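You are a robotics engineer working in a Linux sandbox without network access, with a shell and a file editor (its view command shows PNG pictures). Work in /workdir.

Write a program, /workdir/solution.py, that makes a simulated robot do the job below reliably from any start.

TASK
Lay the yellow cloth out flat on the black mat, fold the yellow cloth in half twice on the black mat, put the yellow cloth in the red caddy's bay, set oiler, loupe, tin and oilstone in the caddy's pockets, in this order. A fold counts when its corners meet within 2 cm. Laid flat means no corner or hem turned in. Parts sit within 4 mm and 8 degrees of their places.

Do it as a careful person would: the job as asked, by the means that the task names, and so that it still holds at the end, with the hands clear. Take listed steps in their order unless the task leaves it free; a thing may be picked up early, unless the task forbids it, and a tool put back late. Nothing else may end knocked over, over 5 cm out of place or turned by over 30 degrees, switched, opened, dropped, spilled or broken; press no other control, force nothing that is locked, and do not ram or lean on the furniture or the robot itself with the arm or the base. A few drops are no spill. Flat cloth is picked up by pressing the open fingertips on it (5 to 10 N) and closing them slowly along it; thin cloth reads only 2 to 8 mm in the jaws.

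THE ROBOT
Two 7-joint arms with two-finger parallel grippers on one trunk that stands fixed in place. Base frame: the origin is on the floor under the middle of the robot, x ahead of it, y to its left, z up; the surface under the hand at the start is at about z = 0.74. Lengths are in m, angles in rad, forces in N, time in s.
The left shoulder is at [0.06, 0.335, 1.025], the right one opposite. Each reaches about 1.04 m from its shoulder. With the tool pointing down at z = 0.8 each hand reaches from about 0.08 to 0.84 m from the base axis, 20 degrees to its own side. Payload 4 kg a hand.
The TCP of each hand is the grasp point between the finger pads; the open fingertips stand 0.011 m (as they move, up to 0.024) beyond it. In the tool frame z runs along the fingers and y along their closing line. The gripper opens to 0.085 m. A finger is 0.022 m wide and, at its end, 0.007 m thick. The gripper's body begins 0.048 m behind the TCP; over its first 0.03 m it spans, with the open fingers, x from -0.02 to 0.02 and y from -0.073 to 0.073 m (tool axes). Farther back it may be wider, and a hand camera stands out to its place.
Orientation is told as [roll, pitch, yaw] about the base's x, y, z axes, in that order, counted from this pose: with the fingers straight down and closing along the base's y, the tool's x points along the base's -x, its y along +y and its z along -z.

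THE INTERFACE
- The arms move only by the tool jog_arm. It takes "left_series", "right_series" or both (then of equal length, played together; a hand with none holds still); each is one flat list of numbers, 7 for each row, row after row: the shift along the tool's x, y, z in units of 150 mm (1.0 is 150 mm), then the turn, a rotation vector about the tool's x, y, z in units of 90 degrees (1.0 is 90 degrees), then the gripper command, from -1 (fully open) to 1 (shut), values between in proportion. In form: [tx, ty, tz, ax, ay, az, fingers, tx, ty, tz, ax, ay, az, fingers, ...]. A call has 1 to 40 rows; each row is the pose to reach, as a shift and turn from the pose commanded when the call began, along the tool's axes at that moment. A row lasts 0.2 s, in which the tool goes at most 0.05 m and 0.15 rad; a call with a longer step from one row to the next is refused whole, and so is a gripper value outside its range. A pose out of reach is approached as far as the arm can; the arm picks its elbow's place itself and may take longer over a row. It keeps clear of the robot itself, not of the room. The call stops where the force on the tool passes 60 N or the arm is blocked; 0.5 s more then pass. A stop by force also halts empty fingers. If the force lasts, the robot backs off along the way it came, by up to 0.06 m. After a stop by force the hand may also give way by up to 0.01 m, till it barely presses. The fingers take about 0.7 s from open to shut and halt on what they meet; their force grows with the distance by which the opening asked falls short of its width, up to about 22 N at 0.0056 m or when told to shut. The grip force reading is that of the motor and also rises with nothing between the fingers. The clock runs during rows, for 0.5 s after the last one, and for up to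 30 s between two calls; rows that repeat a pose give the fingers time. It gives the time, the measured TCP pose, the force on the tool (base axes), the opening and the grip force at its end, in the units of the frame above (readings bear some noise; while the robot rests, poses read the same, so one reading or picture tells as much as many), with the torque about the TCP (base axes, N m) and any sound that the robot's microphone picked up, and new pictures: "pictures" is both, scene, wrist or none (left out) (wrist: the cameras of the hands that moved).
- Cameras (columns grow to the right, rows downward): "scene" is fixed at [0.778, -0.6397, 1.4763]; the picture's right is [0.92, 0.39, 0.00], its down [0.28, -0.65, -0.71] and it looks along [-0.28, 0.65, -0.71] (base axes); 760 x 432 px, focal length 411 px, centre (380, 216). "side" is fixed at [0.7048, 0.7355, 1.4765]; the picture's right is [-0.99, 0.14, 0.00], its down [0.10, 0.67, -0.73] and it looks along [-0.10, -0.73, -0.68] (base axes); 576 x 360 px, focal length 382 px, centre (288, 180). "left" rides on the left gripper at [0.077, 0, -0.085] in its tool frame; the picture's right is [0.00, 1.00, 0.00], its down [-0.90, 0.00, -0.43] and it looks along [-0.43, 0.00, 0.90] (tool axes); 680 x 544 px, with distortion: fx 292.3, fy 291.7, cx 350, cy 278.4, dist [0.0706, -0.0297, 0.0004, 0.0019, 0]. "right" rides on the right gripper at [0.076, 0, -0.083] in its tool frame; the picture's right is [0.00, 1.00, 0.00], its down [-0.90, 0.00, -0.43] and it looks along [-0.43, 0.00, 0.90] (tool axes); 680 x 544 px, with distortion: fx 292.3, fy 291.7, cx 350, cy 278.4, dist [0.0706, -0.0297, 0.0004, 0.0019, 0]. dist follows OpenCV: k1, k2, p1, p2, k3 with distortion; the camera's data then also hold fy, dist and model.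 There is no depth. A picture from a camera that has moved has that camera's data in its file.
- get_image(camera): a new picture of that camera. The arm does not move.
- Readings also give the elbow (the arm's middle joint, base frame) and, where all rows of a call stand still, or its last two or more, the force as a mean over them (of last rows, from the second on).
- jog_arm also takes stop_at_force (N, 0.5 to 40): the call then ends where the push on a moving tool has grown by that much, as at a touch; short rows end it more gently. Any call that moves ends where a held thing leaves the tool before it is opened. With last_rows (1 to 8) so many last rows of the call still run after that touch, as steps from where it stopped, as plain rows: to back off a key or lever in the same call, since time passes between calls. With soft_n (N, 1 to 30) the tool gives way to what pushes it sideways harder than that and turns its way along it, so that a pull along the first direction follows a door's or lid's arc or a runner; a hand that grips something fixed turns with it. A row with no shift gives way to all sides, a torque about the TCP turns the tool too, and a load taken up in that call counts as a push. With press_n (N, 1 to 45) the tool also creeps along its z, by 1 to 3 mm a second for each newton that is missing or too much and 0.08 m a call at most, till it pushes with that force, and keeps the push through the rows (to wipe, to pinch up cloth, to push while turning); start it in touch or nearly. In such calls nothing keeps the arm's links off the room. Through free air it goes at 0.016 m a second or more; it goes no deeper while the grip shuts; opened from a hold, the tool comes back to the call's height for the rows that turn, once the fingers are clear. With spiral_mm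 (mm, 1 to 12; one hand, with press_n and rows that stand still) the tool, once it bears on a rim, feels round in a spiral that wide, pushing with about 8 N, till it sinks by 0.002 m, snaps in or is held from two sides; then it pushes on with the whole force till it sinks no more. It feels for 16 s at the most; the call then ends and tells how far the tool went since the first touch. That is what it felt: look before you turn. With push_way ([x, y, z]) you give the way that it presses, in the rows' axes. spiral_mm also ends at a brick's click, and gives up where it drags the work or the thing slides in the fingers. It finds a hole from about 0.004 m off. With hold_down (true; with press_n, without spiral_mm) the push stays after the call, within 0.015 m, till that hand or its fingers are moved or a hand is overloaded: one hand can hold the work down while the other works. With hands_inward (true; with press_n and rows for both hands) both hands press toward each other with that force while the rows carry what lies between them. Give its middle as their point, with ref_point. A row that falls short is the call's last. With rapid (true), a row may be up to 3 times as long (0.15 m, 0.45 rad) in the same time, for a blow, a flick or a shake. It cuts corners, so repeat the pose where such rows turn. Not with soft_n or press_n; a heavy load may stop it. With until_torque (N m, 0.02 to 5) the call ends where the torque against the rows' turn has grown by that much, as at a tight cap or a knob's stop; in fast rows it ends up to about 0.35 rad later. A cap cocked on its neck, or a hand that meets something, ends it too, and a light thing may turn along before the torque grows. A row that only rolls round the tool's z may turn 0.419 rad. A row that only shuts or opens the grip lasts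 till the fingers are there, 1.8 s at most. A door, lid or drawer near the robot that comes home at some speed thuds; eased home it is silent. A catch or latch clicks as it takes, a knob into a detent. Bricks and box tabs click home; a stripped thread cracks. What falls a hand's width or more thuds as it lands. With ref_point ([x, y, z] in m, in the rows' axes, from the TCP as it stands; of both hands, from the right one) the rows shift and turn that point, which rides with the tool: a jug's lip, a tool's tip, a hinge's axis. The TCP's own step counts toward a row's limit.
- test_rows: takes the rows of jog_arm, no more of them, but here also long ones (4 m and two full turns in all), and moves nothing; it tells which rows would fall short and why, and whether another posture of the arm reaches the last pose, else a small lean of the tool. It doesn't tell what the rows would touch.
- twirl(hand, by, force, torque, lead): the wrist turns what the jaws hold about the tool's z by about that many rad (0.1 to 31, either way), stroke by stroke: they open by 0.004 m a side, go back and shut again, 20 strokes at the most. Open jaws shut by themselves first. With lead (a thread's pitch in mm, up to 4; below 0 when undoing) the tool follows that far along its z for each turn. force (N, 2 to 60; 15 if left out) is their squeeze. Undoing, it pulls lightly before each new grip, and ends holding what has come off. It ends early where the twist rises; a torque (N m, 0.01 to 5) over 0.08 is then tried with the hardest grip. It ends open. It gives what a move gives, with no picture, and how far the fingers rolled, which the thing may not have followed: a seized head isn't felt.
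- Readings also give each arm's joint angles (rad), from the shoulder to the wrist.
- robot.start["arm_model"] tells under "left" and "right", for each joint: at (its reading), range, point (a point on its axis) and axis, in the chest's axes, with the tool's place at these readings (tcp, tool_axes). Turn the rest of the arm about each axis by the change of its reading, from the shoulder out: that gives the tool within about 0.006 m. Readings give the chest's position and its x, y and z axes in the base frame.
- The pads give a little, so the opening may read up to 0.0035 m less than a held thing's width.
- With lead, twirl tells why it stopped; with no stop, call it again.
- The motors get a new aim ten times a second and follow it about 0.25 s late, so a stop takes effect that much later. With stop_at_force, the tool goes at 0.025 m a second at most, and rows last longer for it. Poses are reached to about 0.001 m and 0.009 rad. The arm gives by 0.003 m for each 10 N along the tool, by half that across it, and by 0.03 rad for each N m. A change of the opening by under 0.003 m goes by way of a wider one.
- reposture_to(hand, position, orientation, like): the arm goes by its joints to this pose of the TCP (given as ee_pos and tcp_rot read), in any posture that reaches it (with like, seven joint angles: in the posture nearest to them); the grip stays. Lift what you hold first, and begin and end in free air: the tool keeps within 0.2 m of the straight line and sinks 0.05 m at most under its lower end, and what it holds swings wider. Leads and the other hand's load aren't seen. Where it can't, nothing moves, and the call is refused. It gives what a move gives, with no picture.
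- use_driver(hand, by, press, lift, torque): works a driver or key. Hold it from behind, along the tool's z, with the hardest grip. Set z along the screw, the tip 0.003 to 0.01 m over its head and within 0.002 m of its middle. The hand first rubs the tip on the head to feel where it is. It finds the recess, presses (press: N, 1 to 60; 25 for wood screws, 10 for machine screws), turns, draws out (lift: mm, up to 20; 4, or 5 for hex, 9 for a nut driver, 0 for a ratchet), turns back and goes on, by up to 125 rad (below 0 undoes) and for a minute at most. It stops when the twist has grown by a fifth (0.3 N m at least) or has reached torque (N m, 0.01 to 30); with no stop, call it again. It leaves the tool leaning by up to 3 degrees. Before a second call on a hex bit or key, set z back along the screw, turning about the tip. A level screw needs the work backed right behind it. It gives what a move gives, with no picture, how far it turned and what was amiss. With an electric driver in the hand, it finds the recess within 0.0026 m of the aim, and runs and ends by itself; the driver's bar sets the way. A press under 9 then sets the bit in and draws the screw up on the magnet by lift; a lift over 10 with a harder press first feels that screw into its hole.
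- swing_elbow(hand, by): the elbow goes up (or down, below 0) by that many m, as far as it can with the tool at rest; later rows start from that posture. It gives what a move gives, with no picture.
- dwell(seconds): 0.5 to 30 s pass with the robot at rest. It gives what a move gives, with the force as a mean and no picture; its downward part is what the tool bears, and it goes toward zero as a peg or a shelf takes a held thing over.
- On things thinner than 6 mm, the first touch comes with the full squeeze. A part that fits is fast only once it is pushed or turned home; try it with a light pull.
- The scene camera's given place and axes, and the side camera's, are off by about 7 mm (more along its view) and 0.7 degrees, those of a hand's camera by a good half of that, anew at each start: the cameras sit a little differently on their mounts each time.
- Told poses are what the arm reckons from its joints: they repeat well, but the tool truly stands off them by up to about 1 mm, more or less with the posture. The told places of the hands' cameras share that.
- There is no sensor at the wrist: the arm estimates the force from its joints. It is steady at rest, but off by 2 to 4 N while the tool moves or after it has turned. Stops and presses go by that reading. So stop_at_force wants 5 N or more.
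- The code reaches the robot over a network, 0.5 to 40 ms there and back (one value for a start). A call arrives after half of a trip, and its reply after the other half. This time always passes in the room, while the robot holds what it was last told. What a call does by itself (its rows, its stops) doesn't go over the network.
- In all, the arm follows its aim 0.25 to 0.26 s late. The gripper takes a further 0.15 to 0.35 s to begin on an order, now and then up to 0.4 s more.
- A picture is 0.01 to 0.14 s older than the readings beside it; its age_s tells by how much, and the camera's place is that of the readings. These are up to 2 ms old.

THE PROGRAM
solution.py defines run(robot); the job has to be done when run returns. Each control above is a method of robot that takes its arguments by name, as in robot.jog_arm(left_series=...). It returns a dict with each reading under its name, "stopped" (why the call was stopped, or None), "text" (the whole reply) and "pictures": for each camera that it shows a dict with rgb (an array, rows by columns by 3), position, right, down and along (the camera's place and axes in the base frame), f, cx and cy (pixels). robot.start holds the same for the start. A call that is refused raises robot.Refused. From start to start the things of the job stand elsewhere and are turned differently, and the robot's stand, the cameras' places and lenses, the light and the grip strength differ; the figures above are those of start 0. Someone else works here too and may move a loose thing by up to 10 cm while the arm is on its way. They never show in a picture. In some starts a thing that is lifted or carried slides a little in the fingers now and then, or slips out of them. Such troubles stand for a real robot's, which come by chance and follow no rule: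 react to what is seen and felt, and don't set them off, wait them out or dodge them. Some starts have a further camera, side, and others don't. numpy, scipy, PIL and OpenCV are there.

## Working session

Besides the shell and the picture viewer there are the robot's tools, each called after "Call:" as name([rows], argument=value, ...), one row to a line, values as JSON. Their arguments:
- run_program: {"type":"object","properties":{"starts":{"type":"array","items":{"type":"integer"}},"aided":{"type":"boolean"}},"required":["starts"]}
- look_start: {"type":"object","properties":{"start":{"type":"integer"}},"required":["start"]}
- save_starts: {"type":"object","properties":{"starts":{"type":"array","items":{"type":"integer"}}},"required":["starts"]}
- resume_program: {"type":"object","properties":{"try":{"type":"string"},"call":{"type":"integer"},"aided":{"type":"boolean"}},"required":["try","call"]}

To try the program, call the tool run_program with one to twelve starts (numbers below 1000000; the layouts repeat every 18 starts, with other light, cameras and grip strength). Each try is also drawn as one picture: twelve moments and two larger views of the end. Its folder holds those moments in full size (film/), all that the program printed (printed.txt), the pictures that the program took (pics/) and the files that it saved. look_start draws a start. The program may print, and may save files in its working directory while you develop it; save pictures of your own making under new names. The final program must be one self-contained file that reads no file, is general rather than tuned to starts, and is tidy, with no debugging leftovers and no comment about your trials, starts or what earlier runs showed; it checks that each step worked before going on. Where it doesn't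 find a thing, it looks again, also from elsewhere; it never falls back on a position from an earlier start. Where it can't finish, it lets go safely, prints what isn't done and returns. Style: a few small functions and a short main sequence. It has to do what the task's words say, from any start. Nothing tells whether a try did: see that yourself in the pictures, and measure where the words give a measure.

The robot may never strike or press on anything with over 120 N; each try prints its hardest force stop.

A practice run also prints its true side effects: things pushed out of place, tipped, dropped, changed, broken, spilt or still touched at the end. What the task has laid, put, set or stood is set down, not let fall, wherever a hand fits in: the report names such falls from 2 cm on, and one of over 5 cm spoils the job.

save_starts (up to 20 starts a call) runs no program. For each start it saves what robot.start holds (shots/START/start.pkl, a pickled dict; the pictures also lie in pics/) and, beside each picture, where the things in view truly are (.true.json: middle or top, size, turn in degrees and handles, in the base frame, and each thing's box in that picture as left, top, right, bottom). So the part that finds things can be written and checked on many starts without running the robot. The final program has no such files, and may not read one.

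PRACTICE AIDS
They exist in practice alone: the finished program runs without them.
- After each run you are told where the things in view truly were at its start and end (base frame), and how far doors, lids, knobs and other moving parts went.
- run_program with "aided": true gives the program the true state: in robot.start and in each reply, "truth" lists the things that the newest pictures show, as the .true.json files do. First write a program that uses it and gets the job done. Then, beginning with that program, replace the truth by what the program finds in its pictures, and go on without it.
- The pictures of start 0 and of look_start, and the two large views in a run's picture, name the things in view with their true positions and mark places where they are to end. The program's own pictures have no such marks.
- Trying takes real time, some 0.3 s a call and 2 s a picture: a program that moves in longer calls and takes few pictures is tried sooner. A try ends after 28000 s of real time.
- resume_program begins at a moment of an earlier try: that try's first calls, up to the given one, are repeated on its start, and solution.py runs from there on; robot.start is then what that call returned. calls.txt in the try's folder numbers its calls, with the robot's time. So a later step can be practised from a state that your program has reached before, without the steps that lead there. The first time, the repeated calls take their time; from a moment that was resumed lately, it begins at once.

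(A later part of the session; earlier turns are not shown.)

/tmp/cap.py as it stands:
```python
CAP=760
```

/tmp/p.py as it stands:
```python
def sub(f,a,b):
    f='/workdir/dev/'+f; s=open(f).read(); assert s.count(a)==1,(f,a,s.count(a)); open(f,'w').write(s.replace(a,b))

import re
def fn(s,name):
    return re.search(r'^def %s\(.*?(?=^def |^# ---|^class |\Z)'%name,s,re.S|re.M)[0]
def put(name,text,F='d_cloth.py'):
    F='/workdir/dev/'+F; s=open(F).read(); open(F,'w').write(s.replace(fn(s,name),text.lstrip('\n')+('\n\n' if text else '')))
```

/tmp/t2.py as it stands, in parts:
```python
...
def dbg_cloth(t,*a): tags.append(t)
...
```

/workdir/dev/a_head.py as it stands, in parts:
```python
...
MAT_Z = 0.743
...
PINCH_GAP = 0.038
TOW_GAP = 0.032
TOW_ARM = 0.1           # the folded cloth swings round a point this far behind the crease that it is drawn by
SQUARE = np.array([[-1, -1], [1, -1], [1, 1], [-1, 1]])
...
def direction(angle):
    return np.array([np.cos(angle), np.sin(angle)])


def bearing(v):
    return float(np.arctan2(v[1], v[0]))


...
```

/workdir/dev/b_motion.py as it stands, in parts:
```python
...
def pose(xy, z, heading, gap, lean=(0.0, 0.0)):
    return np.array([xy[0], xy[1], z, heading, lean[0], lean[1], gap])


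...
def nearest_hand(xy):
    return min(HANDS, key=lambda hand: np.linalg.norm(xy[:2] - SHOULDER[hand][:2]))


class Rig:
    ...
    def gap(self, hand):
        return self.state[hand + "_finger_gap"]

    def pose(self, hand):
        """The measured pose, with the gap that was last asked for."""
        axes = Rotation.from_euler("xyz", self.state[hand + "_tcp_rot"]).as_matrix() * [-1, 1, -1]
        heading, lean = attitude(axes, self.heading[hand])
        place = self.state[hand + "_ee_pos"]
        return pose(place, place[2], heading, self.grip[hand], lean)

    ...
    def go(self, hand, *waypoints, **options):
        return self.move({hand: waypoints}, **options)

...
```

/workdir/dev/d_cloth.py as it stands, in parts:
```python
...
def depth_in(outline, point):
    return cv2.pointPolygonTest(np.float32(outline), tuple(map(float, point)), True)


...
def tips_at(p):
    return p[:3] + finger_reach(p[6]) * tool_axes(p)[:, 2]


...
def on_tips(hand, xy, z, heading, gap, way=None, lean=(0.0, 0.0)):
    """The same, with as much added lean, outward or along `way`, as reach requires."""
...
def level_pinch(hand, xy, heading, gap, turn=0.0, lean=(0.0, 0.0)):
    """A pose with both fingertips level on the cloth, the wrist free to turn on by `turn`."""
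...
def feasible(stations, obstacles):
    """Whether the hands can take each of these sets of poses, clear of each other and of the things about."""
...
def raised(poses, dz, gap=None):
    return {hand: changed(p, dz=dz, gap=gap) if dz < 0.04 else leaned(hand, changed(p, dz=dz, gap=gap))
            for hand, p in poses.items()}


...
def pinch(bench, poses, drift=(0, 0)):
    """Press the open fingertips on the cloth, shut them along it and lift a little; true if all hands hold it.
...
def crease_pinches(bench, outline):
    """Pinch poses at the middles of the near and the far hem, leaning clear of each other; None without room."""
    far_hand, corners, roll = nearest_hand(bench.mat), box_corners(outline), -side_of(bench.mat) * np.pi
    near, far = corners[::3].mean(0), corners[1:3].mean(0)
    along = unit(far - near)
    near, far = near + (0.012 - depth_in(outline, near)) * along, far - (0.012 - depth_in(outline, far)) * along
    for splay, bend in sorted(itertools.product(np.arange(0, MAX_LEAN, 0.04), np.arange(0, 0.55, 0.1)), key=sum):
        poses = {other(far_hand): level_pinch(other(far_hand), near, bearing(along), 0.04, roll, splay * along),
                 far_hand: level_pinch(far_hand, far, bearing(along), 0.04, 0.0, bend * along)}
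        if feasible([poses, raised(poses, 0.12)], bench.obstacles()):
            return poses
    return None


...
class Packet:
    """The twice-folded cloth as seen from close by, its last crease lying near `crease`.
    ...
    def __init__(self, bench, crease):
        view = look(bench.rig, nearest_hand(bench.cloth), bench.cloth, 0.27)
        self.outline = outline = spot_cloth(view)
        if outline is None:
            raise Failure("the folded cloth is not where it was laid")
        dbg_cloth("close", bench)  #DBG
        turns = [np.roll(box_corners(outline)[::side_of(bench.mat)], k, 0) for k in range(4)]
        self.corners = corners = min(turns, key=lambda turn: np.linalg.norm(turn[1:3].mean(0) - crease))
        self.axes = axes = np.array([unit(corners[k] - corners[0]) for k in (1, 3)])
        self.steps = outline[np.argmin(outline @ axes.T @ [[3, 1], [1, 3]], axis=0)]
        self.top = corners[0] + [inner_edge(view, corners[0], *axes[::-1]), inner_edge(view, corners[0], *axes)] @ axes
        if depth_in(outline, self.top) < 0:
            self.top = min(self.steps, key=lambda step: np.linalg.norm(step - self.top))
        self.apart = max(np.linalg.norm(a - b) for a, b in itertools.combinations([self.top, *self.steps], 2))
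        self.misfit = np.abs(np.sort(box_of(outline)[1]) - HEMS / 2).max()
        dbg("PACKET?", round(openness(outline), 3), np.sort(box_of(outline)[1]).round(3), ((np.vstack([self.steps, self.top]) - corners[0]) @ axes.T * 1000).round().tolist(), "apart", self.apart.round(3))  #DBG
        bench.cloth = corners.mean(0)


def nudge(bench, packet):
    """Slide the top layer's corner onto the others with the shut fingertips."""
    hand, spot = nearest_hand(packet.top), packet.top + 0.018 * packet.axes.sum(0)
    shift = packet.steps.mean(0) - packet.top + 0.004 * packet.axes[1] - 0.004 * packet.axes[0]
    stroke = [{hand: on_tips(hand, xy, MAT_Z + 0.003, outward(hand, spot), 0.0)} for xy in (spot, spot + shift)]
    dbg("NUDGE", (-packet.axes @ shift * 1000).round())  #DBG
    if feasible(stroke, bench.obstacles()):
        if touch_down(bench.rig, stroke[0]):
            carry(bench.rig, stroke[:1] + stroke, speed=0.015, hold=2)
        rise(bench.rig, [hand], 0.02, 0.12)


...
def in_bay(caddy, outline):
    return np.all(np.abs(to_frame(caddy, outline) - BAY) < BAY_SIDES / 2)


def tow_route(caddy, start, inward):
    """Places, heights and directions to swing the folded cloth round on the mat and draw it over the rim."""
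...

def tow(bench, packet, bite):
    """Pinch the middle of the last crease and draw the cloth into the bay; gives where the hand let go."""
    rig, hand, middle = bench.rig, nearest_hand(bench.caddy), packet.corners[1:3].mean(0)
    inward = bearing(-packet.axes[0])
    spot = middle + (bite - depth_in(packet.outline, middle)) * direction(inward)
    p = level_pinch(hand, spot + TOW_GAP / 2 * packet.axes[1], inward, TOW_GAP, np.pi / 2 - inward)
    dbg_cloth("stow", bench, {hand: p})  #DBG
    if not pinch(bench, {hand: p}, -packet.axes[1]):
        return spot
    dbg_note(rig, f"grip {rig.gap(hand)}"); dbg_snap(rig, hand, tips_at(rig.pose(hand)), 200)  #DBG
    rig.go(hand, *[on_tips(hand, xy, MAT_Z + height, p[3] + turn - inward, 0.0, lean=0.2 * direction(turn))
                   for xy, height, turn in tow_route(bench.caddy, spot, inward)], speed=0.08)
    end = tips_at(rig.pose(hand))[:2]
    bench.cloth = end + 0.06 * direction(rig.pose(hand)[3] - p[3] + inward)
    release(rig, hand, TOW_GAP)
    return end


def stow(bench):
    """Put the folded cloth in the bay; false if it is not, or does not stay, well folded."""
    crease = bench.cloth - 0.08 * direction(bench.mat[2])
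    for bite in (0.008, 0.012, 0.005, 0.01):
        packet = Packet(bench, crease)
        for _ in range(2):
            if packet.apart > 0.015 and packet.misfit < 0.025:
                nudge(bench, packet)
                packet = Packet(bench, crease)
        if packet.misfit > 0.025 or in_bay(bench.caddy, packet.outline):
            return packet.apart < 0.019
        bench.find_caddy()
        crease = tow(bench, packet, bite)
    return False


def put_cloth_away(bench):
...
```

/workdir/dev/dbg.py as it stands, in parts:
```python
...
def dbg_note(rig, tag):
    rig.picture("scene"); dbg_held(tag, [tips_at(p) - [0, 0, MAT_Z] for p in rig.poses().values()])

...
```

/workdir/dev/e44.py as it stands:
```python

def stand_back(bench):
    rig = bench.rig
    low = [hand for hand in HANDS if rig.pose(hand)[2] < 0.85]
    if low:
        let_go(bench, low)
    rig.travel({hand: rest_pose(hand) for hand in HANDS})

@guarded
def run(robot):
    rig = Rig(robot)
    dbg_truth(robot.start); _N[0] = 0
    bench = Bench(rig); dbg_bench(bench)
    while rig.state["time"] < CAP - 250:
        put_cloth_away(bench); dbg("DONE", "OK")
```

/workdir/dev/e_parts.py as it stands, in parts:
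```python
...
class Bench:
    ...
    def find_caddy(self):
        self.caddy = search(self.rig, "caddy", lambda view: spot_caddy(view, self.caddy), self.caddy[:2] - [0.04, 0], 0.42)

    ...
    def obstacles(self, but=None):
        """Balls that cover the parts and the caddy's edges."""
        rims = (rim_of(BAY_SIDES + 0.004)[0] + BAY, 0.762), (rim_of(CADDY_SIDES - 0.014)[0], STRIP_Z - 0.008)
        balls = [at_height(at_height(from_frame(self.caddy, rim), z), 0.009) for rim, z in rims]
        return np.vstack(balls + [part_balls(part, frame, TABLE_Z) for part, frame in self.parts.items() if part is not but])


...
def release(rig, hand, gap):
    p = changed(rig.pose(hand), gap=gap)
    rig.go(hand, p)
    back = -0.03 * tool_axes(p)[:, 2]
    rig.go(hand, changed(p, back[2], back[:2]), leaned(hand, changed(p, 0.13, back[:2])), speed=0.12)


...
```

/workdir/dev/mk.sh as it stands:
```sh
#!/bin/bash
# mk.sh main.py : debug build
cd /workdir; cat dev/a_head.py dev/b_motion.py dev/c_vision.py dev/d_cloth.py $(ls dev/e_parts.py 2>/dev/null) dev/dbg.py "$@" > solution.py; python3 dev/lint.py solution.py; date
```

View /tmp/m.png

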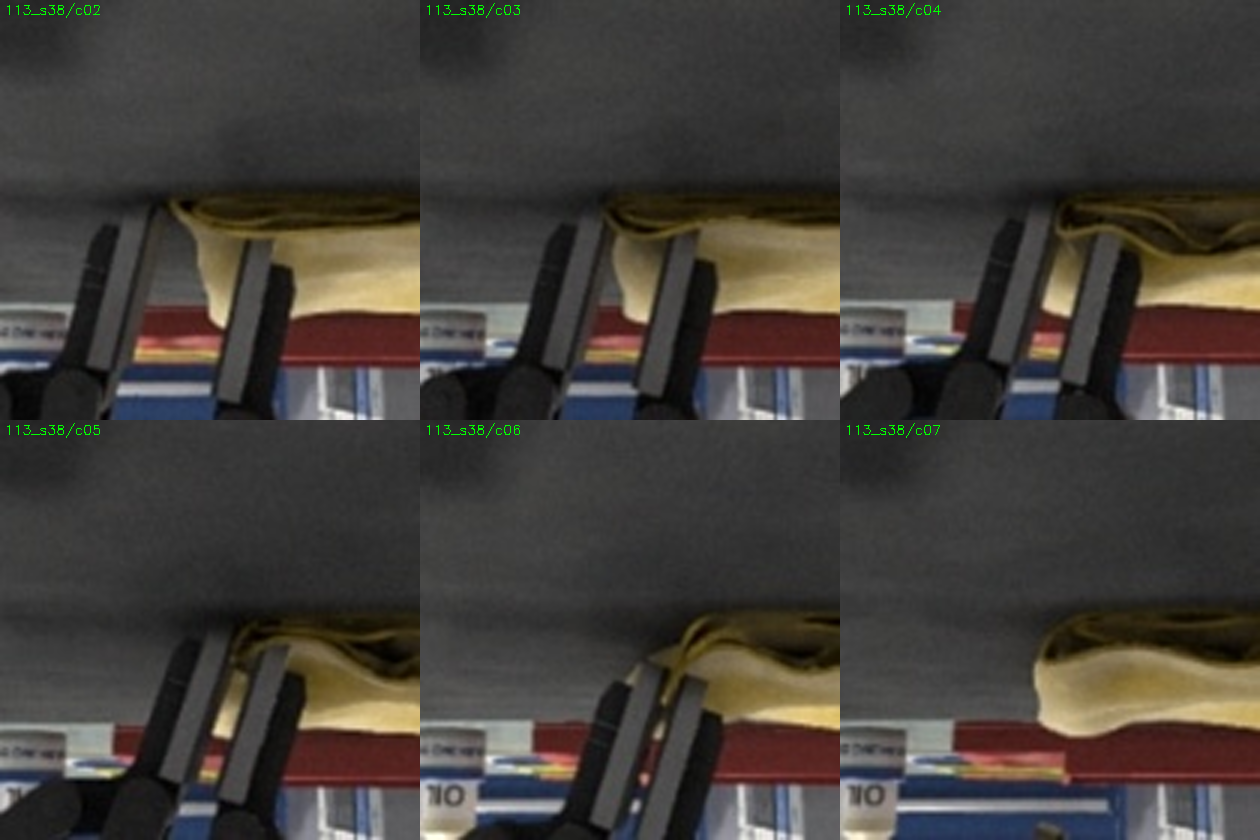

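```bash
cd /workdir && python3 - <<'E'
exec(open('/tmp/p.py').read())
D='d_cloth.py'
sub('a_head.py','TOW_GAP = 0.032\n','CREASE_GAP = 0.029      # a narrow pinch leaves the cloth only one place to buckle\n')
sub(D,'bearing(along), 0.04, roll','bearing(along), CREASE_GAP, roll')
sub(D,'bearing(along), 0.04, 0.0, bend','bearing(along), CREASE_GAP, 0.0, bend')
sub(D,'if feasible([poses, raised(poses, 0.12)], bench.obstacles()):\n            return poses','if feasible([raised(poses, dz, PINCH_GAP) for dz in (0, 0.12)], bench.obstacles()):\n            return poses')
put('tow','''
def tow(bench, packet, bite):
    """Pinch the middle of the last crease and draw the cloth into the bay; gives where the hand let go."""
    rig, hand, middle, way = bench.rig, nearest_hand(bench.caddy), packet.corners[1:3].mean(0), -packet.axes[0]
    # One finger pins all four layers, `bite` inside the crease, while the other pushes the crease up against it.
    spot, inward = middle + (bite - depth_in(packet.outline, middle)) * way, bearing(way)
    p = level_pinch(hand, spot - PINCH_GAP / 2 * way, inward - np.pi / 2, PINCH_GAP, np.pi / 2 - inward, 0.1 * way)
    dbg_cloth("stow", bench, {hand: p})  #DBG
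    if not pinch(bench, {hand: p}, way):
        return middle
    dbg_note(rig, f"grip {rig.gap(hand)}")  #DBG
    rig.go(hand, *[on_tips(hand, xy, MAT_Z + height, p[3] + turn - inward, 0.0, lean=0.5 * direction(turn))
                   for xy, height, turn in tow_route(bench.caddy, spot, inward)], speed=0.08)
    end = tips_at(rig.pose(hand))[:2]
    bench.cloth = end + 0.06 * direction(rig.pose(hand)[3] - p[3] + inward)
    release(rig, hand, 0.02)
    return end
''')
sub(D,'''    shift = packet.steps.mean(0) - packet.top + 0.004 * packet.axes[1] - 0.004 * packet.axes[0]
''','''    shift = packet.lag
''')
sub(D,'''        self.misfit = ''','''        self.lag = self.steps.mean(0) + 0.002 * axes.sum(0) - self.top
        self.misfit = ''')
put('stow','''
def stow(bench):
    """Put the folded cloth in the bay; false if it is not, or does not stay, well folded."""
    crease = bench.cloth - 0.08 * direction(bench.mat[2])
    for bite in (0.026, 0.02, 0.03, 0.023):
        packet = Packet(bench, crease)
        for _ in range(2):
            if np.linalg.norm(packet.lag) > 0.009 and packet.misfit < 0.025:
                nudge(bench, packet)
                packet = Packet(bench, crease)
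        if packet.misfit > 0.025 or in_bay(bench.caddy, packet.outline):
            return True
        bench.find_caddy()
        crease = tow(bench, packet, bite)
    return False
''')
E
echo CAP=800 >/tmp/cap.py; dev/mk.sh /tmp/cap.py dev/e44.py
```

```text
unused: ['set_part', 'resumed', 'dbg_snap']
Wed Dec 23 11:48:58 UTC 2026
```

Call:
run_program(starts=[54,55,56,57,59,60,62,64,66,67,69,71], aided=true)

```text
start 54: the program ran to its end; ended at 801 s after 349 calls; force stops 0; side effects: wiper is still touched; picture: runs/114_start54/film.png
truly, at the start (base frame, m): yellow cloth middle [0.372, -0.053, 0.759], its own corners [[0.306, -0.125, 0.741], [0.327, -0.022, 0.741], [0.391, 0.085, 0.741], [0.299, -0.117, 0.743]], 28% lying open; black mat top [0.72, 0.195, 0.743], turned -90.0 degrees; red caddy's bay top [0.782, -0.16, 0.744], turned -90.0 degrees; black loupe middle [0.501, -0.154, 0.76], turned -86.0 degrees; small oiler middle [0.541, -0.287, 0.799], turned -167.0 degrees; marking blue tin middle [0.41, -0.278, 0.756], turned -1.0 degrees; orange oilstone middle [0.432, -0.073, 0.752], turned -144.0 degrees; red caddy middle [0.75, -0.16, 0.755], turned -90.0 degrees; blue lead middle [0.612, -0.425, 0.746]; blue plug middle [0.732, -0.383, 0.751], turned -90.0 degrees; blue plug middle [0.732, -0.467, 0.751], turned -90.0 degrees
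truly, at the end (base frame, m): yellow cloth middle [0.771, 0.158, 0.75], its own corners [[0.838, 0.211, 0.744], [0.796, 0.184, 0.749], [0.854, 0.208, 0.755], [0.834, 0.217, 0.745]], 23% lying open; black mat top [0.72, 0.195, 0.743], turned -90.0 degrees; red caddy's bay top [0.782, -0.16, 0.744], turned -90.0 degrees; black loupe middle [0.501, -0.154, 0.76], turned -86.0 degrees; small oiler middle [0.541, -0.287, 0.799], turned -167.0 degrees; marking blue tin middle [0.41, -0.278, 0.756], turned -1.0 degrees; orange oilstone middle [0.432, -0.073, 0.752], turned -144.0 degrees; red caddy middle [0.75, -0.16, 0.755], turned -90.0 degrees
truly, parts that move: door lever turns from 0 (shut) to 40 (open) degrees: -0 at the start, -0 to -0 on the way, -0 at the end

start 55: the program ran to its end; ended at 802 s after 323 calls; force stops 0; side effects: none; picture: runs/114_start55/film.png
truly, at the start (base frame, m): yellow cloth middle [0.387, -0.197, 0.756], its own corners [[0.313, -0.264, 0.741], [0.369, -0.156, 0.741], [0.421, -0.117, 0.762], [0.328, -0.276, 0.744]], 25% lying open; black mat top [0.67, 0.095, 0.743], turned -90.0 degrees; red caddy's bay top [0.732, -0.26, 0.744], turned -90.0 degrees; black loupe middle [0.413, -0.075, 0.76], turned -11.0 degrees; small oiler middle [0.525, -0.432, 0.799], turned 89.0 degrees; marking blue tin middle [0.469, -0.208, 0.756], turned -169.0 degrees; orange oilstone middle [0.483, -0.337, 0.752], turned 46.0 degrees; red caddy middle [0.7, -0.26, 0.755], turned -90.0 degrees; blue lead middle [0.562, -0.525, 0.746]; blue plug middle [0.682, -0.483, 0.751], turned -90.0 degrees
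truly, at the end (base frame, m): yellow cloth middle [0.698, 0.066, 0.745], its own corners [[0.549, 0.203, 0.744], [0.552, -0.069, 0.744], [0.847, -0.069, 0.751], [0.844, 0.203, 0.753]], 100% lying open; black mat top [0.67, 0.095, 0.743], turned -90.0 degrees; red caddy's bay top [0.732, -0.26, 0.744], turned -90.0 degrees; black loupe middle [0.413, -0.075, 0.76], turned -11.0 degrees; small oiler middle [0.525, -0.432, 0.799], turned 89.0 degrees; marking blue tin middle [0.469, -0.208, 0.756], turned -169.0 degrees; orange oilstone middle [0.483, -0.337, 0.752], turned 46.0 degrees; red caddy middle [0.7, -0.26, 0.755], turned -90.0 degrees
truly, parts that move: door lever turns from 0 (shut) to 40 (open) degrees: -0 at the start, -0 to -0 on the way, -0 at the end

start 56: the program ran to its end; ended at 800 s after 341 calls; force stops 0; side effects: wiper is still touched; picture: runs/114_start56/film.png
truly, at the start (base frame, m): yellow cloth middle [0.334, -0.142, 0.759], its own corners [[0.244, -0.186, 0.741], [0.286, -0.104, 0.741], [0.374, -0.102, 0.798], [0.284, -0.217, 0.747]], 23% lying open; black mat top [0.67, 0.145, 0.743], turned -90.0 degrees; red caddy's bay top [0.732, -0.21, 0.744], turned -90.0 degrees; black loupe middle [0.393, -0.063, 0.76], turned 61.0 degrees; small oiler middle [0.48, -0.301, 0.799], turned 100.0 degrees; marking blue tin middle [0.507, -0.151, 0.756], turned 82.0 degrees; orange oilstone middle [0.417, -0.225, 0.752], turned -25.0 degrees; red caddy middle [0.7, -0.21, 0.755], turned -90.0 degrees; blue lead middle [0.562, -0.475, 0.746]; blue plug middle [0.682, -0.433, 0.751], turned -90.0 degrees; blue plug middle [0.682, -0.517, 0.751], turned -90.0 degrees
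truly, at the end (base frame, m): yellow cloth middle [0.627, 0.122, 0.745], its own corners [[0.487, -0.025, 0.749], [0.757, -0.014, 0.756], [0.766, 0.272, 0.748], [0.494, 0.263, 0.757]], 98% lying open; black mat top [0.67, 0.145, 0.743], turned -90.0 degrees; red caddy's bay top [0.732, -0.21, 0.744], turned -90.0 degrees; black loupe middle [0.393, -0.063, 0.76], turned 61.0 degrees; small oiler middle [0.48, -0.301, 0.799], turned 100.0 degrees; marking blue tin middle [0.507, -0.151, 0.756], turned 82.0 degrees; orange oilstone middle [0.417, -0.225, 0.752], turned -25.0 degrees; red caddy middle [0.7, -0.21, 0.755], turned -90.0 degrees

start 57: the program ran to its end; ended at 801 s after 316 calls; force stops 0; side effects: none; picture: runs/114_start57/film.png
truly, at the start (base frame, m): yellow cloth middle [0.337, -0.18, 0.756], its own corners [[0.263, -0.231, 0.741], [0.301, -0.14, 0.741], [0.37, -0.068, 0.761], [0.303, -0.265, 0.741]], 25% lying open; black mat top [0.72, 0.095, 0.743], turned -90.0 degrees; red caddy's bay top [0.782, -0.26, 0.744], turned -90.0 degrees; black loupe middle [0.528, -0.195, 0.76], turned -29.0 degrees; small oiler middle [0.474, -0.399, 0.799], turned 82.0 degrees; marking blue tin middle [0.449, -0.262, 0.756], turned -29.0 degrees; orange oilstone middle [0.459, -0.115, 0.752], turned -27.0 degrees; red caddy middle [0.75, -0.26, 0.755], turned -90.0 degrees; blue lead middle [0.612, -0.525, 0.746]; blue plug middle [0.732, -0.483, 0.751], turned -90.0 degrees; blue plug middle [0.732, -0.567, 0.751], turned -90.0 degrees
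truly, at the end (base frame, m): yellow cloth middle [0.757, 0.034, 0.75], its own corners [[0.821, -0.033, 0.744], [0.7, -0.098, 0.747], [0.614, 0.136, 0.759], [0.851, 0.176, 0.744]], 70% lying open; black mat top [0.72, 0.095, 0.743], turned -90.0 degrees; red caddy's bay top [0.782, -0.26, 0.744], turned -90.0 degrees; black loupe middle [0.528, -0.195, 0.76], turned -29.0 degrees; small oiler middle [0.474, -0.399, 0.799], turned 82.0 degrees; marking blue tin middle [0.449, -0.262, 0.756], turned -29.0 degrees; orange oilstone middle [0.459, -0.115, 0.752], turned -27.0 degrees; red caddy middle [0.75, -0.26, 0.755], turned -90.0 degrees; blue plug middle [0.732, -0.483, 0.751], turned -90.0 degrees; blue lead middle [0.612, -0.525, 0.746]
truly, parts that move: door lever turns from 0 (shut) to 40 (open) degrees: -0 at the start, -0 to -0 on the way, -0 at the end

start 59: the program ran to its end; ended at 801 s after 352 calls; force stops 0; side effects: none; picture: runs/114_start59/film.png
truly, at the start (base frame, m): yellow cloth middle [0.45, -0.132, 0.758], its own corners [[0.361, -0.167, 0.741], [0.409, -0.091, 0.741], [0.519, -0.039, 0.743], [0.396, -0.17, 0.742]], 24% lying open; black mat top [0.72, 0.195, 0.743], turned -90.0 degrees; red caddy's bay top [0.782, -0.16, 0.744], turned -90.0 degrees; black loupe middle [0.476, -0.024, 0.76], turned 109.0 degrees; small oiler middle [0.556, -0.087, 0.799], turned 7.0 degrees; marking blue tin middle [0.432, -0.285, 0.756], turned 38.0 degrees; orange oilstone middle [0.699, -0.329, 0.752], turned -23.0 degrees; red caddy middle [0.75, -0.16, 0.755], turned -90.0 degrees; blue lead middle [0.612, -0.425, 0.746]; blue plug middle [0.732, -0.383, 0.751], turned -90.0 degrees; blue plug middle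 [0.732, -0.467, 0.751], turned -90.0 degrees
truly, at the end (base frame, m): yellow cloth middle [0.799, -0.167, 0.751], its own corners [[0.758, -0.079, 0.753], [0.76, -0.078, 0.747], [0.741, -0.095, 0.753], [0.742, -0.097, 0.746]], 25% lying open; black mat top [0.72, 0.195, 0.743], turned -90.0 degrees; red caddy's bay top [0.782, -0.16, 0.744], turned -90.0 degrees; black loupe middle [0.476, -0.024, 0.76], turned 109.0 degrees; small oiler middle [0.556, -0.087, 0.799], turned 7.0 degrees; marking blue tin middle [0.432, -0.285, 0.756], turned 38.0 degrees; orange oilstone middle [0.699, -0.329, 0.752], turned -23.0 degrees; red caddy middle [0.75, -0.16, 0.755], turned -90.0 degrees; blue plug middle [0.732, -0.383, 0.751], turned -90.0 degrees; blue lead middle [0.612, -0.425, 0.746]; blue plug middle [0.732, -0.467, 0.751], turned -90.0 degrees; yellow plug middle [0.732, -0.533, 0.751], turned -90.0 degrees
truly, parts that move: door lever turns from 0 (shut) to 40 (open) degrees: -0 at the start, -0 to -0 on the way, -0 at the end

start 60: the program ran to its end; ended at 802 s after 350 calls; force stops 0; side effects: wiper is still touched; picture: runs/114_start60/film.png
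truly, at the start (base frame, m): yellow cloth middle [0.417, -0.085, 0.758], its own corners [[0.355, -0.151, 0.741], [0.395, -0.045, 0.741], [0.444, -0.044, 0.78], [0.365, -0.158, 0.743]], 23% lying open; black mat top [0.72, 0.245, 0.743], turned -90.0 degrees; red caddy's bay top [0.782, -0.11, 0.744], turned -90.0 degrees; black loupe middle [0.451, 0.103, 0.76], turned -88.0 degrees; small oiler middle [0.48, -0.075, 0.799], turned 11.0 degrees; marking blue tin middle [0.571, -0.212, 0.756], turned -98.0 degrees; orange oilstone middle [0.567, -0.019, 0.752], turned -36.0 degrees; blue lead middle [0.612, -0.375, 0.746]; red caddy middle [0.75, -0.11, 0.755], turned -90.0 degrees
truly, at the end (base frame, m): yellow cloth middle [0.798, -0.109, 0.75], its own corners [[0.751, -0.031, 0.757], [0.755, -0.026, 0.748], [0.75, -0.03, 0.746], [0.752, -0.029, 0.745]], 24% lying open; black mat top [0.72, 0.245, 0.743], turned -90.0 degrees; red caddy's bay top [0.782, -0.11, 0.744], turned -90.0 degrees; black loupe middle [0.451, 0.103, 0.76], turned -88.0 degrees; small oiler middle [0.48, -0.075, 0.799], turned 11.0 degrees; marking blue tin middle [0.571, -0.212, 0.756], turned -98.0 degrees; orange oilstone middle [0.567, -0.019, 0.752], turned -36.0 degrees; red caddy middle [0.75, -0.11, 0.755], turned -90.0 degrees; blue plug middle [0.732, -0.333, 0.751], turned -90.0 degrees; blue plug middle [0.732, -0.417, 0.751], turned -90.0 degrees; blue lead middle [0.612, -0.375, 0.746]; yellow plug middle [0.732, -0.483, 0.751], turned -90.0 degrees; yellow lead middle [0.612, -0.525, 0.746]; yellow plug middle [0.732, -0.567, 0.751], turned -90.0 degrees
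truly, parts that move: door lever turns from 0 (shut) to 40 (open) degrees: -0 at the start, -0 to -0 on the way, -0 at the end

start 62: the program ran to its end; ended at 803 s after 306 calls; force stops 0; side effects: none; picture: runs/114_start62/film.png
truly, at the start (base frame, m): yellow cloth middle [0.43, -0.202, 0.757], its own corners [[0.357, -0.255, 0.74], [0.36, -0.185, 0.741], [0.487, -0.177, 0.741], [0.448, -0.279, 0.756]], 28% lying open; black mat top [0.67, 0.045, 0.743], turned -90.0 degrees; red caddy's bay top [0.732, -0.31, 0.744], turned -90.0 degrees; black loupe middle [0.504, -0.301, 0.76], turned -127.0 degrees; small oiler middle [0.506, -0.379, 0.799], turned 106.0 degrees; marking blue tin middle [0.339, -0.17, 0.757], turned -19.0 degrees; orange oilstone middle [0.347, -0.284, 0.753], turned 60.0 degrees; red caddy middle [0.7, -0.31, 0.755], turned -90.0 degrees; blue lead middle [0.562, -0.575, 0.746]; blue plug middle [0.682, -0.533, 0.751], turned -90.0 degrees
truly, at the end (base frame, m): yellow cloth middle [0.612, 0.033, 0.748], its own corners [[0.5, -0.117, 0.755], [0.741, -0.103, 0.744], [0.723, 0.186, 0.748], [0.5, 0.163, 0.744]], 83% lying open; black mat top [0.67, 0.045, 0.743], turned -90.0 degrees; red caddy's bay top [0.732, -0.31, 0.744], turned -90.0 degrees; black loupe middle [0.504, -0.301, 0.76], turned -127.0 degrees; small oiler middle [0.506, -0.379, 0.799], turned 106.0 degrees; marking blue tin middle [0.341, -0.166, 0.756], turned -9.0 degrees; orange oilstone middle [0.346, -0.284, 0.752], turned 60.0 degrees; red caddy middle [0.7, -0.31, 0.755], turned -90.0 degrees
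truly, parts that move: door lever turns from 0 (shut) to 40 (open) degrees: -0 at the start, -0 to -0 on the way, -0 at the end

start 64: the program ran to its end; ended at 734 s after 310 calls; force stops 0; side effects: none; picture: runs/114_start64/film.png
truly, at the start (base frame, m): yellow cloth middle [0.409, -0.223, 0.755], its own corners [[0.346, -0.279, 0.741], [0.377, -0.17, 0.741], [0.416, -0.092, 0.757], [0.388, -0.239, 0.763]], 25% lying open; black mat top [0.72, 0.045, 0.743], turned -90.0 degrees; red caddy's bay top [0.782, -0.31, 0.744], turned -90.0 degrees; black loupe middle [0.56, -0.207, 0.76], turned -164.0 degrees; small oiler middle [0.518, -0.422, 0.799], turned -11.0 degrees; marking blue tin middle [0.447, -0.137, 0.756], turned 132.0 degrees; orange oilstone middle [0.529, -0.295, 0.752], turned 117.0 degrees; red caddy middle [0.75, -0.31, 0.755], turned -90.0 degrees
truly, at the end (base frame, m): yellow cloth middle [0.792, -0.325, 0.748], its own corners [[0.732, -0.248, 0.753], [0.743, -0.246, 0.758], [0.73, -0.26, 0.757], [0.73, -0.255, 0.745]], 27% lying open; black mat top [0.72, 0.045, 0.743], turned -90.0 degrees; red caddy's bay top [0.782, -0.31, 0.744], turned -90.0 degrees; black loupe middle [0.56, -0.207, 0.76], turned -164.0 degrees; small oiler middle [0.518, -0.422, 0.799], turned -11.0 degrees; marking blue tin middle [0.447, -0.137, 0.756], turned 132.0 degrees; orange oilstone middle [0.529, -0.295, 0.752], turned 117.0 degrees; red caddy middle [0.75, -0.31, 0.755], turned -90.0 degrees; blue plug middle [0.732, -0.533, 0.751], turned -90.0 degrees; blue lead middle [0.612, -0.575, 0.746]; blue plug middle [0.732, -0.617, 0.751], turned -90.0 degrees; yellow plug middle [0.732, -0.683, 0.751], turned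 -90.0 degrees
truly, parts that move: door lever turns from 0 (shut) to 40 (open) degrees: -0 at the start, -0 to -0 on the way, -0 at the end

start 66: the program ran to its end; ended at 803 s after 312 calls; force stops 0; side effects: none; picture: runs/114_start66/film.png
truly, at the start (base frame, m): yellow cloth middle [0.378, -0.676, 0.765], its own corners [[0.318, -0.703, 0.741], [0.355, -0.626, 0.741], [0.404, -0.618, 0.784], [0.318, -0.728, 0.743]], 22% lying open; black mat top [0.67, -0.355, 0.743], turned -90.0 degrees; red caddy's bay top [0.732, -0.71, 0.744], turned -90.0 degrees; black loupe middle [0.39, -0.595, 0.76], turned -40.0 degrees; small oiler middle [0.386, -0.829, 0.799], turned 84.0 degrees; marking blue tin middle [0.505, -0.611, 0.756], turned 117.0 degrees; orange oilstone middle [0.421, -0.703, 0.752], turned -179.0 degrees; red caddy middle [0.7, -0.71, 0.755], turned -90.0 degrees
truly, at the end (base frame, m): yellow cloth middle [0.702, -0.334, 0.746], its own corners [[0.814, -0.474, 0.744], [0.578, -0.465, 0.763], [0.569, -0.182, 0.744], [0.839, -0.196, 0.744]], 91% lying open; black mat top [0.67, -0.355, 0.743], turned -90.0 degrees; red caddy's bay top [0.732, -0.71, 0.744], turned -90.0 degrees; black loupe middle [0.39, -0.594, 0.76], turned -40.0 degrees; small oiler middle [0.386, -0.829, 0.799], turned 84.0 degrees; marking blue tin middle [0.505, -0.611, 0.756], turned 117.0 degrees; orange oilstone middle [0.421, -0.703, 0.752], turned -179.0 degrees
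truly, parts that move: door lever turns from 0 (shut) to 40 (open) degrees: -0 at the start, -0 to -0 on the way, -0 at the end

start 67: the program ran to its end; ended at 800 s after 321 calls; force stops 0; side effects: none; picture: runs/114_start67/film.png
truly, at the start (base frame, m): yellow cloth middle [0.315, -0.14, 0.76], its own corners [[0.217, -0.176, 0.741], [0.268, -0.093, 0.741], [0.365, -0.067, 0.741], [0.307, -0.218, 0.762]], 23% lying open; black mat top [0.67, 0.145, 0.743], turned -90.0 degrees; red caddy's bay top [0.732, -0.21, 0.744], turned -90.0 degrees; black loupe middle [0.513, -0.33, 0.76], turned -19.0 degrees; small oiler middle [0.484, -0.193, 0.799], turned 30.0 degrees; marking blue tin middle [0.355, -0.02, 0.756], turned -70.0 degrees; orange oilstone middle [0.417, -0.31, 0.752], turned -154.0 degrees; red caddy middle [0.7, -0.21, 0.755], turned -90.0 degrees; blue lead middle [0.562, -0.475, 0.746]; blue plug middle [0.682, -0.433, 0.751], turned -90.0 degrees; blue plug middle [0.682, -0.517, 0.751], turned -90.0 degrees
truly, at the end (base frame, m): yellow cloth middle [0.74, -0.217, 0.749], its own corners [[0.66, -0.168, 0.748], [0.685, -0.137, 0.755], [0.682, -0.138, 0.752], [0.688, -0.139, 0.751]], 28% lying open; black mat top [0.67, 0.145, 0.743], turned -90.0 degrees; red caddy's bay top [0.732, -0.21, 0.744], turned -90.0 degrees; black loupe middle [0.513, -0.33, 0.76], turned -19.0 degrees; small oiler middle [0.484, -0.193, 0.799], turned 30.0 degrees; marking blue tin middle [0.355, -0.02, 0.756], turned -70.0 degrees; orange oilstone middle [0.417, -0.31, 0.752], turned -154.0 degrees; red caddy middle [0.7, -0.21, 0.755], turned -90.0 degrees; blue plug middle [0.682, -0.433, 0.751], turned -90.0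 degrees; blue lead middle [0.562, -0.475, 0.746]; blue plug middle [0.682, -0.517, 0.751], turned -90.0 degrees; yellow plug middle [0.682, -0.583, 0.751], turned -90.0 degrees
truly, parts that move: door lever turns from 0 (shut) to 40 (open) degrees: -0 at the start, -0 to -0 on the way, -0 at the end

start 69: the program ran to its end; ended at 802 s after 338 calls; force stops 0; side effects: wiper is still touched; picture: runs/114_start69/film.png
truly, at the start (base frame, m): yellow cloth middle [0.35, -0.057, 0.756], its own corners [[0.268, -0.088, 0.741], [0.335, -0.007, 0.741], [0.388, -0.027, 0.777], [0.31, -0.156, 0.742]], 25% lying open; black mat top [0.67, 0.195, 0.743], turned -90.0 degrees; red caddy's bay top [0.732, -0.16, 0.744], turned -90.0 degrees; black loupe middle [0.272, -0.116, 0.76], turned 148.0 degrees; small oiler middle [0.511, -0.274, 0.799], turned -48.0 degrees; marking blue tin middle [0.49, -0.125, 0.756], turned -164.0 degrees; orange oilstone middle [0.419, -0.019, 0.752], turned -60.0 degrees; red caddy middle [0.7, -0.16, 0.755], turned -90.0 degrees; blue lead middle [0.562, -0.425, 0.746]; blue plug middle [0.682, -0.383, 0.751], turned -90.0 degrees; blue plug middle [0.682, -0.467, 0.751], turned -90.0 degrees
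truly, at the end (base frame, m): yellow cloth middle [0.631, 0.161, 0.748], its own corners [[0.746, 0.063, 0.744], [0.734, 0.279, 0.758], [0.494, 0.294, 0.748], [0.511, 0.065, 0.749]], 85% lying open; black mat top [0.67, 0.195, 0.743], turned -90.0 degrees; red caddy's bay top [0.732, -0.16, 0.744], turned -90.0 degrees; black loupe middle [0.272, -0.116, 0.76], turned 148.0 degrees; small oiler middle [0.511, -0.274, 0.799], turned -48.0 degrees; marking blue tin middle [0.49, -0.125, 0.756], turned -164.0 degrees; orange oilstone middle [0.419, -0.019, 0.752], turned -60.0 degrees; red caddy middle [0.7, -0.16, 0.755], turned -90.0 degrees
truly, parts that move: door lever turns from 0 (shut) to 40 (open) degrees: -0 at the start, -0 to -0 on the way, -0 at the end

start 71: the program ran to its end; ended at 802 s after 339 calls; force stops 0; side effects: none; picture: runs/114_start71/film.png
truly, at the start (base frame, m): yellow cloth middle [0.42, -0.213, 0.761], its own corners [[0.353, -0.276, 0.741], [0.368, -0.197, 0.741], [0.455, -0.15, 0.767], [0.416, -0.289, 0.787]], 22% lying open; black mat top [0.72, 0.145, 0.743], turned -90.0 degrees; red caddy's bay top [0.782, -0.21, 0.744], turned -90.0 degrees; black loupe middle [0.324, -0.191, 0.76], turned 128.0 degrees; small oiler middle [0.445, -0.358, 0.799], turned 45.0 degrees; marking blue tin middle [0.524, -0.263, 0.756], turned 178.0 degrees; orange oilstone middle [0.484, -0.149, 0.752], turned 42.0 degrees; red caddy middle [0.75, -0.21, 0.755], turned -90.0 degrees; blue lead middle [0.612, -0.475, 0.746]; blue plug middle [0.732, -0.433, 0.751], turned -90.0 degrees; blue plug middle [0.732, -0.517, 0.751], turned -90.0 degrees
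truly, at the end (base frame, m): yellow cloth middle [0.793, -0.223, 0.75], its own corners [[0.748, -0.137, 0.752], [0.75, -0.147, 0.748], [0.736, -0.157, 0.757], [0.748, -0.136, 0.754]], 26% lying open; black mat top [0.72, 0.145, 0.743], turned -90.0 degrees; red caddy's bay top [0.782, -0.209, 0.744], turned -90.0 degrees; black loupe middle [0.324, -0.191, 0.76], turned 128.0 degrees; small oiler middle [0.445, -0.358, 0.799], turned 45.0 degrees; marking blue tin middle [0.524, -0.263, 0.756], turned 178.0 degrees; orange oilstone middle [0.484, -0.149, 0.752], turned 42.0 degrees; red caddy middle [0.75, -0.209, 0.755], turned -90.0 degrees; blue plug middle [0.732, -0.433, 0.751], turned -90.0 degrees; blue lead middle [0.612, -0.475, 0.746]; blue plug middle [0.732, -0.517, 0.751], turned -90.0 degrees
truly, parts that move: door lever turns from 0 (shut) to 40 (open) degrees: -0 at the start, -0 to -0 on the way, -0 at the end
```

```bash
cd /workdir; python3 dev/sum.py 114 | cut -c1-330; python3 dev/lay3.py 114
```

```text
start54 o28 f39 h46 d71 w87 i95 d95 d96 fold198@235 X SLIP d91 d96 fold199@314 strip<7> c26 stow<12/13> c26 stow<10/11> miss#192 c27 OK o27 h40 X h39 miss#233 h63 d80 w90 d97 i98 d98 d98 fold1100@693 strip<21> UNWIND c26 c27 stow<62/63> TimeoutError: cap @801
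start55 o25 f39 f37 ~ X f38 h44 X miss#80 h47 d83 d99 w98 i97 d97 d98 fold1100@326 strip<2> UNWIND c26 stow<16/18> c26 OK o26 f38 h37 f33 o36 f43 h39 h62 d91 d96 i100 d100 d100 TimeoutError: cap @801
start56 o23 f36 h52 d85 d98 fold1100@183 strip<16> GIVEUP o17 f27 X f26 h28 X o28 f27 h65 d72 d88 i100 fold1100@523 strip<9> GIVEUP o21 f45 h46 d84 w87 d95 w97 i98 d98 d98 TimeoutError: cap @800
start57 o25 h31 h67 X h67 d86 d96 d98 fold198@226 miss#112 strip<14> GIVEUP o19 o18 f39 miss#163 f28 f33 h69 X h69 d79 d95 fold197@566 strip<6> GIVEUP o20 f25 f40 h42 h71 h70 TimeoutError: cap @800
start59 o24 f40 h40 h63 d83 d97 d98 fold199@223 X SLIP d94 d97 fold1100@297 strip<6> UNWIND c26 stow<11/13> c27 c27 c27 stow<22/22> miss#199 c27 c26 OK o26 f25 X f26 h65 X h66 d78 d97 i98 fold198@665 strip<8> UNWIND c27 c28 c28 stow<32/32> TimeoutError: cap @801
start60 o23 f33 h53 X h55 h70 d75 d96 fold1100@230 strip<15> c26 stow<16/16> c27 c26 c26 stow<23/23> miss#163 c27 c26 c26 stow<28/29> c27 c26 c26 stow<31/31> o26 h37 miss#242 h68 miss#255 d78 d80 d82 h82 d89 d98 fold1100@712 strip<6> c26 stow<17/18> TimeoutError: cap @801
start62 o28 f37 h40 ~ SLIP h27 o41 f48 miss#95 h55 w92 d96 i96 d98 d98 fold198@376 strip<21> UNWIND c27 stow<22/23> c27 OK o27 o25 f41 f42 h41 d81 w92 d92 w97 h88 d83 TimeoutError: cap @802
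start64 o25 f33 h57 d83 d85 h90 d84 d88 h92 d76 d80 h82 d88 d87 o91 h46 d72 w91 d97 fold1100@544 strip<7> UNWIND c26 stow<15/19> c28 c27 c27 stow<32/34> c27 c27 OK @733
start66 o22 X o22 o19 f40 f44 X h44 miss#89 h44 d84 d97 fold199@301 strip<9> c28 c27 stow<28/28> c26 c26 c26 stow<31/39> miss#182 c24 c26 OK o26 f37 f32 f33 o33 h40 h46 f39 h57 d82 TimeoutError: cap @803
start67 o23 h47 d89 d100 fold1100@144 strip<5> UNWIND c26 stow<13/13> c27 c26 c26 OK o26 o22 f43 X f42 f42 h48 h46 h64 d79 d92 w99 i98 d95 d97 d99 fold199@665 strip<9> UNWIND c26 stow<11/12> c28 TimeoutError: cap @800
start69 o25 f37 h56 h67 d72 d80 i96 d96 d98 i98 d97 d100 fold1100@333 strip<7> UNWIND c26 stow<13/13> c28 c27 c26 OK o26 f25 h61 h67 h66 d71 d74 d75 h74 d72 d85 h88 TimeoutError: cap @801
start71 o22 f38 h40 d82 d98 fold199@189 strip<6> UNWIND c26 stow<16/16> miss#119 c28 c26 c26 stow<18/19> c27 c27 c27 stow<32/34> c27 c28 OK o28 X SLIP o27 miss#213 o25 f31 h71 d85 d98 fold198@641 strip<26> UNWIND c26 stow<18/21> c26 stow<9/12> c26 stow<11/12> c26 TimeoutError: cap @801

54#111 L275
54#146 L276 n 7,-1 f 3,6 ~0.29
   over -4,12 5,6 3,5 <13/16> | c 5,11 8,6 3,5 <12/13>~9 g<13>
   BAY  0,10 3,4 3,3 <10/11>~10
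   BAY  -14,23 3,4 4,3 <27/29>
   BAY  -26,40 3,6 4,4 <48/48>~49
54#314 L278 n -9,19 f -7,6 ~0.8
   over -54,-38 -9,2 -7,5 <66/66> | c -54,-38 -9,2 -7,5 <66/66>~51 | c -46,-27 12,-4 -4,6 <62/63>~2
55#142 L288 n -2,1 f -2,0 ~0.44
   over -15,-2 5,-7 -2,2 <21/23> | c -8,-1 7,-6 -2,3 <16/18>~17 g<15>
   BAY  -16,0 1,-11 1,-1 <20/23>~10
56#83 L275 n 12,0 f 10,-13 ~1.59
56#221 L270 n 8,3 f 8,-5 ~1.95
57#107 L274 n 10,-1 f 10,-10 ~1.05
57#232 L272 n 2,0 f -6,-1 ~0.26
59#107 L275
59#142 L276 n 6,0 f 4,3 ~0.95
   over 9,-3 9,-7 4,3 <11/13> | c 9,-3 9,-7 4,3 <11/13>~10 g<12>
   BAY  -22,21 2,-4 2,4 <35/35>~39
   BAY  -10,9 8,-12 3,3 <28/28>~31
   BAY  -3,-3 11,-17 3,3 <22/22>~21
   BAY  -10,4 8,-13 6,2 <25/25>
   BAY  -21,14 1,-7 0,7 <30/31>~15
   BAY  -19,8 1,-8 0,6 <26/26>~2
59#303 L293 n 4,7 f 3,7 ~0.22
   over 1,-2 21,-14 4,2 <25/25> | c 1,-2 21,-14 4,2 <25/25>~54 | c 27,-19 25,-22 5,1 <33/33>~33 | c 28,-16 27,-17 5,1 <32/32>~31 g<35>
60#103 L273 n 11,0 f 8,-13 ~0.56
   over 4,0 6,-8 9,-13 <16/18> | c 9,-2 9,-8 9,-13 <16/16>~2 g<24>
   BAY  -19,23 -2,-8 -1,-11 <38/39>~32
   BAY  -12,14 0,-12 0,-13 <30/30>~30
   BAY  -7,5 3,-15 2,-16 <23/23>~26
   BAY  -13,14 6,-14 5,-15 <34/35>
   BAY  -23,29 -3,2 -3,0 <37/37>~36
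   BAY  -11,16 6,-10 4,-10 <31/32>~33
   BAY  -6,11 9,-13 7,-14 <28/29>~31
   BAY  -6,11 9,-13 8,-13 <28/30>
   BAY  -25,26 -2,-2 -3,-4 <37/38>~39
   BAY  -13,15 6,-14 5,-15 <35/36>~38
   BAY  -5,6 11,-20 8,-20 <31/31>~34
   BAY  -12,13 9,-17 7,-17 <37/38>
60#320 L294 n 1,-4 f -3,5 ~0.47
   over 7,0 14,-3 -1,6 <17/18> | c 7,0 14,-3 -1,6 <17/18>~10 g<19>
62#152 L295 n -8,-1 f -11,18 ~0.13
   over -10,17 6,11 -11,19 <22/23> | c -8,19 5,12 -12,19 <22/23>~17 g<22>
   BAY  -22,19 -1,11 -9,20 <29/30>~13
64#235 L269 n 6,3 f 2,5 ~0.18
   over 8,4 12,3 3,7 <12/17> | c 13,5 15,2 4,7 <15/19>~4 g<12>
   BAY  -23,26 4,0 1,3 <37/38>~39
   BAY  -11,13 11,-14 4,0 <35/35>~36
   BAY  0,0 19,-26 11,-10 <32/34>~35
   BAY  -5,6 15,-18 13,-9 <31/31>
   BAY  -15,12 7,-11 6,-2 <32/32>~34
   BAY  -5,0 9,-13 7,-2 <19/20>~14
66#124 L296 n -4,0 f -7,5 ~0.74
   over 4,6 20,-4 -5,6 <27/27> | c 4,9 21,-3 -5,7 <28/28>~24 | c 5,9 21,-3 -5,7 <28/28>~22 g<28>
   BAY  -29,9 1,2 -6,0 <31/39>~35
   BAY  -29,9 1,2 -6,0 <31/39>~36
   BAY  -29,9 1,2 -6,0 <31/39>~36
   BAY  -34,12 -8,2 -7,0 <36/44>
   BAY  -23,2 -2,4 -5,4 <23/23>~21
   BAY  -4,1 14,1 -2,4 <18/18>~4
67#68 L273 n 2,-4 f -2,5 ~0.25
   over -10,8 5,-1 -1,2 <17/18> | c -4,9 5,0 -1,3 <13/13>~17 g<13>
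   BAY  -26,20 -1,1 -1,3 <33/33>~34
   BAY  -15,9 1,-1 -1,3 <19/20>~21
   BAY  -9,0 5,-8 -1,3 <16/16>~13
67#278 L282 n 0,4 f 1,9 ~0.25
   over 0,6 7,2 -1,10 <11/12> | c 6,5 7,2 -1,9 <11/12>~2 g<15>
   BAY  -29,28 2,3 1,6 <40/40>~41
69#149 L275 n -3,2 f -4,6 ~0.04
   over -6,10 8,5 -4,6 <15/15> | c 3,9 9,5 -4,6 <13/13>~10 g<12>
   BAY  -25,27 5,5 -1,4 <37/38>~39
   BAY  -13,16 11,-4 1,0 <31/32>~32
   BAY  -1,5 13,-6 2,0 <18/18>~21
71#85 L269 n 0,1 f -2,6 ~0.14
   over -2,9 12,-2 0,8 <18/18> | c 5,7 13,-1 0,8 <16/16>~16 g<16>
   BAY  -22,24 3,2 0,6 <33/34>~39
   BAY  -11,12 8,-7 1,4 <27/28>~30
   BAY  0,0 12,-11 2,4 <18/19>~20
   BAY  -11,10 11,-8 4,4 <28/29>
   BAY  -20,19 8,-6 4,5 <38/38>~42
   BAY  -6,4 15,-21 8,-2 <33/33>~23
   BAY  -2,-2 18,-27 10,-6 <32/34>~26
   BAY  -5,4 18,-22 12,-3 <35/35>
   BAY  -27,20 5,-9 2,6 <43/43>~35
   BAY  -17,33 15,2 5,7 <45/45>~48
71#276 L294 n 21,16 f 14,10 ~0.17
   over 14,-11 12,2 9,3 <18/21> | c 14,-11 12,2 9,3 <18/21>~4 g<14>
   BAY  2,-3 9,2 7,2 <9/12>~4
   BAY  -2,2 8,2 6,2 <10/12>
   BAY  2,2 11,1 9,1 <11/12>~4
   BAY  3,1 13,0 11,0 <13/14>
   BAY  -10,14 11,2 10,2 <24/24>~2
```

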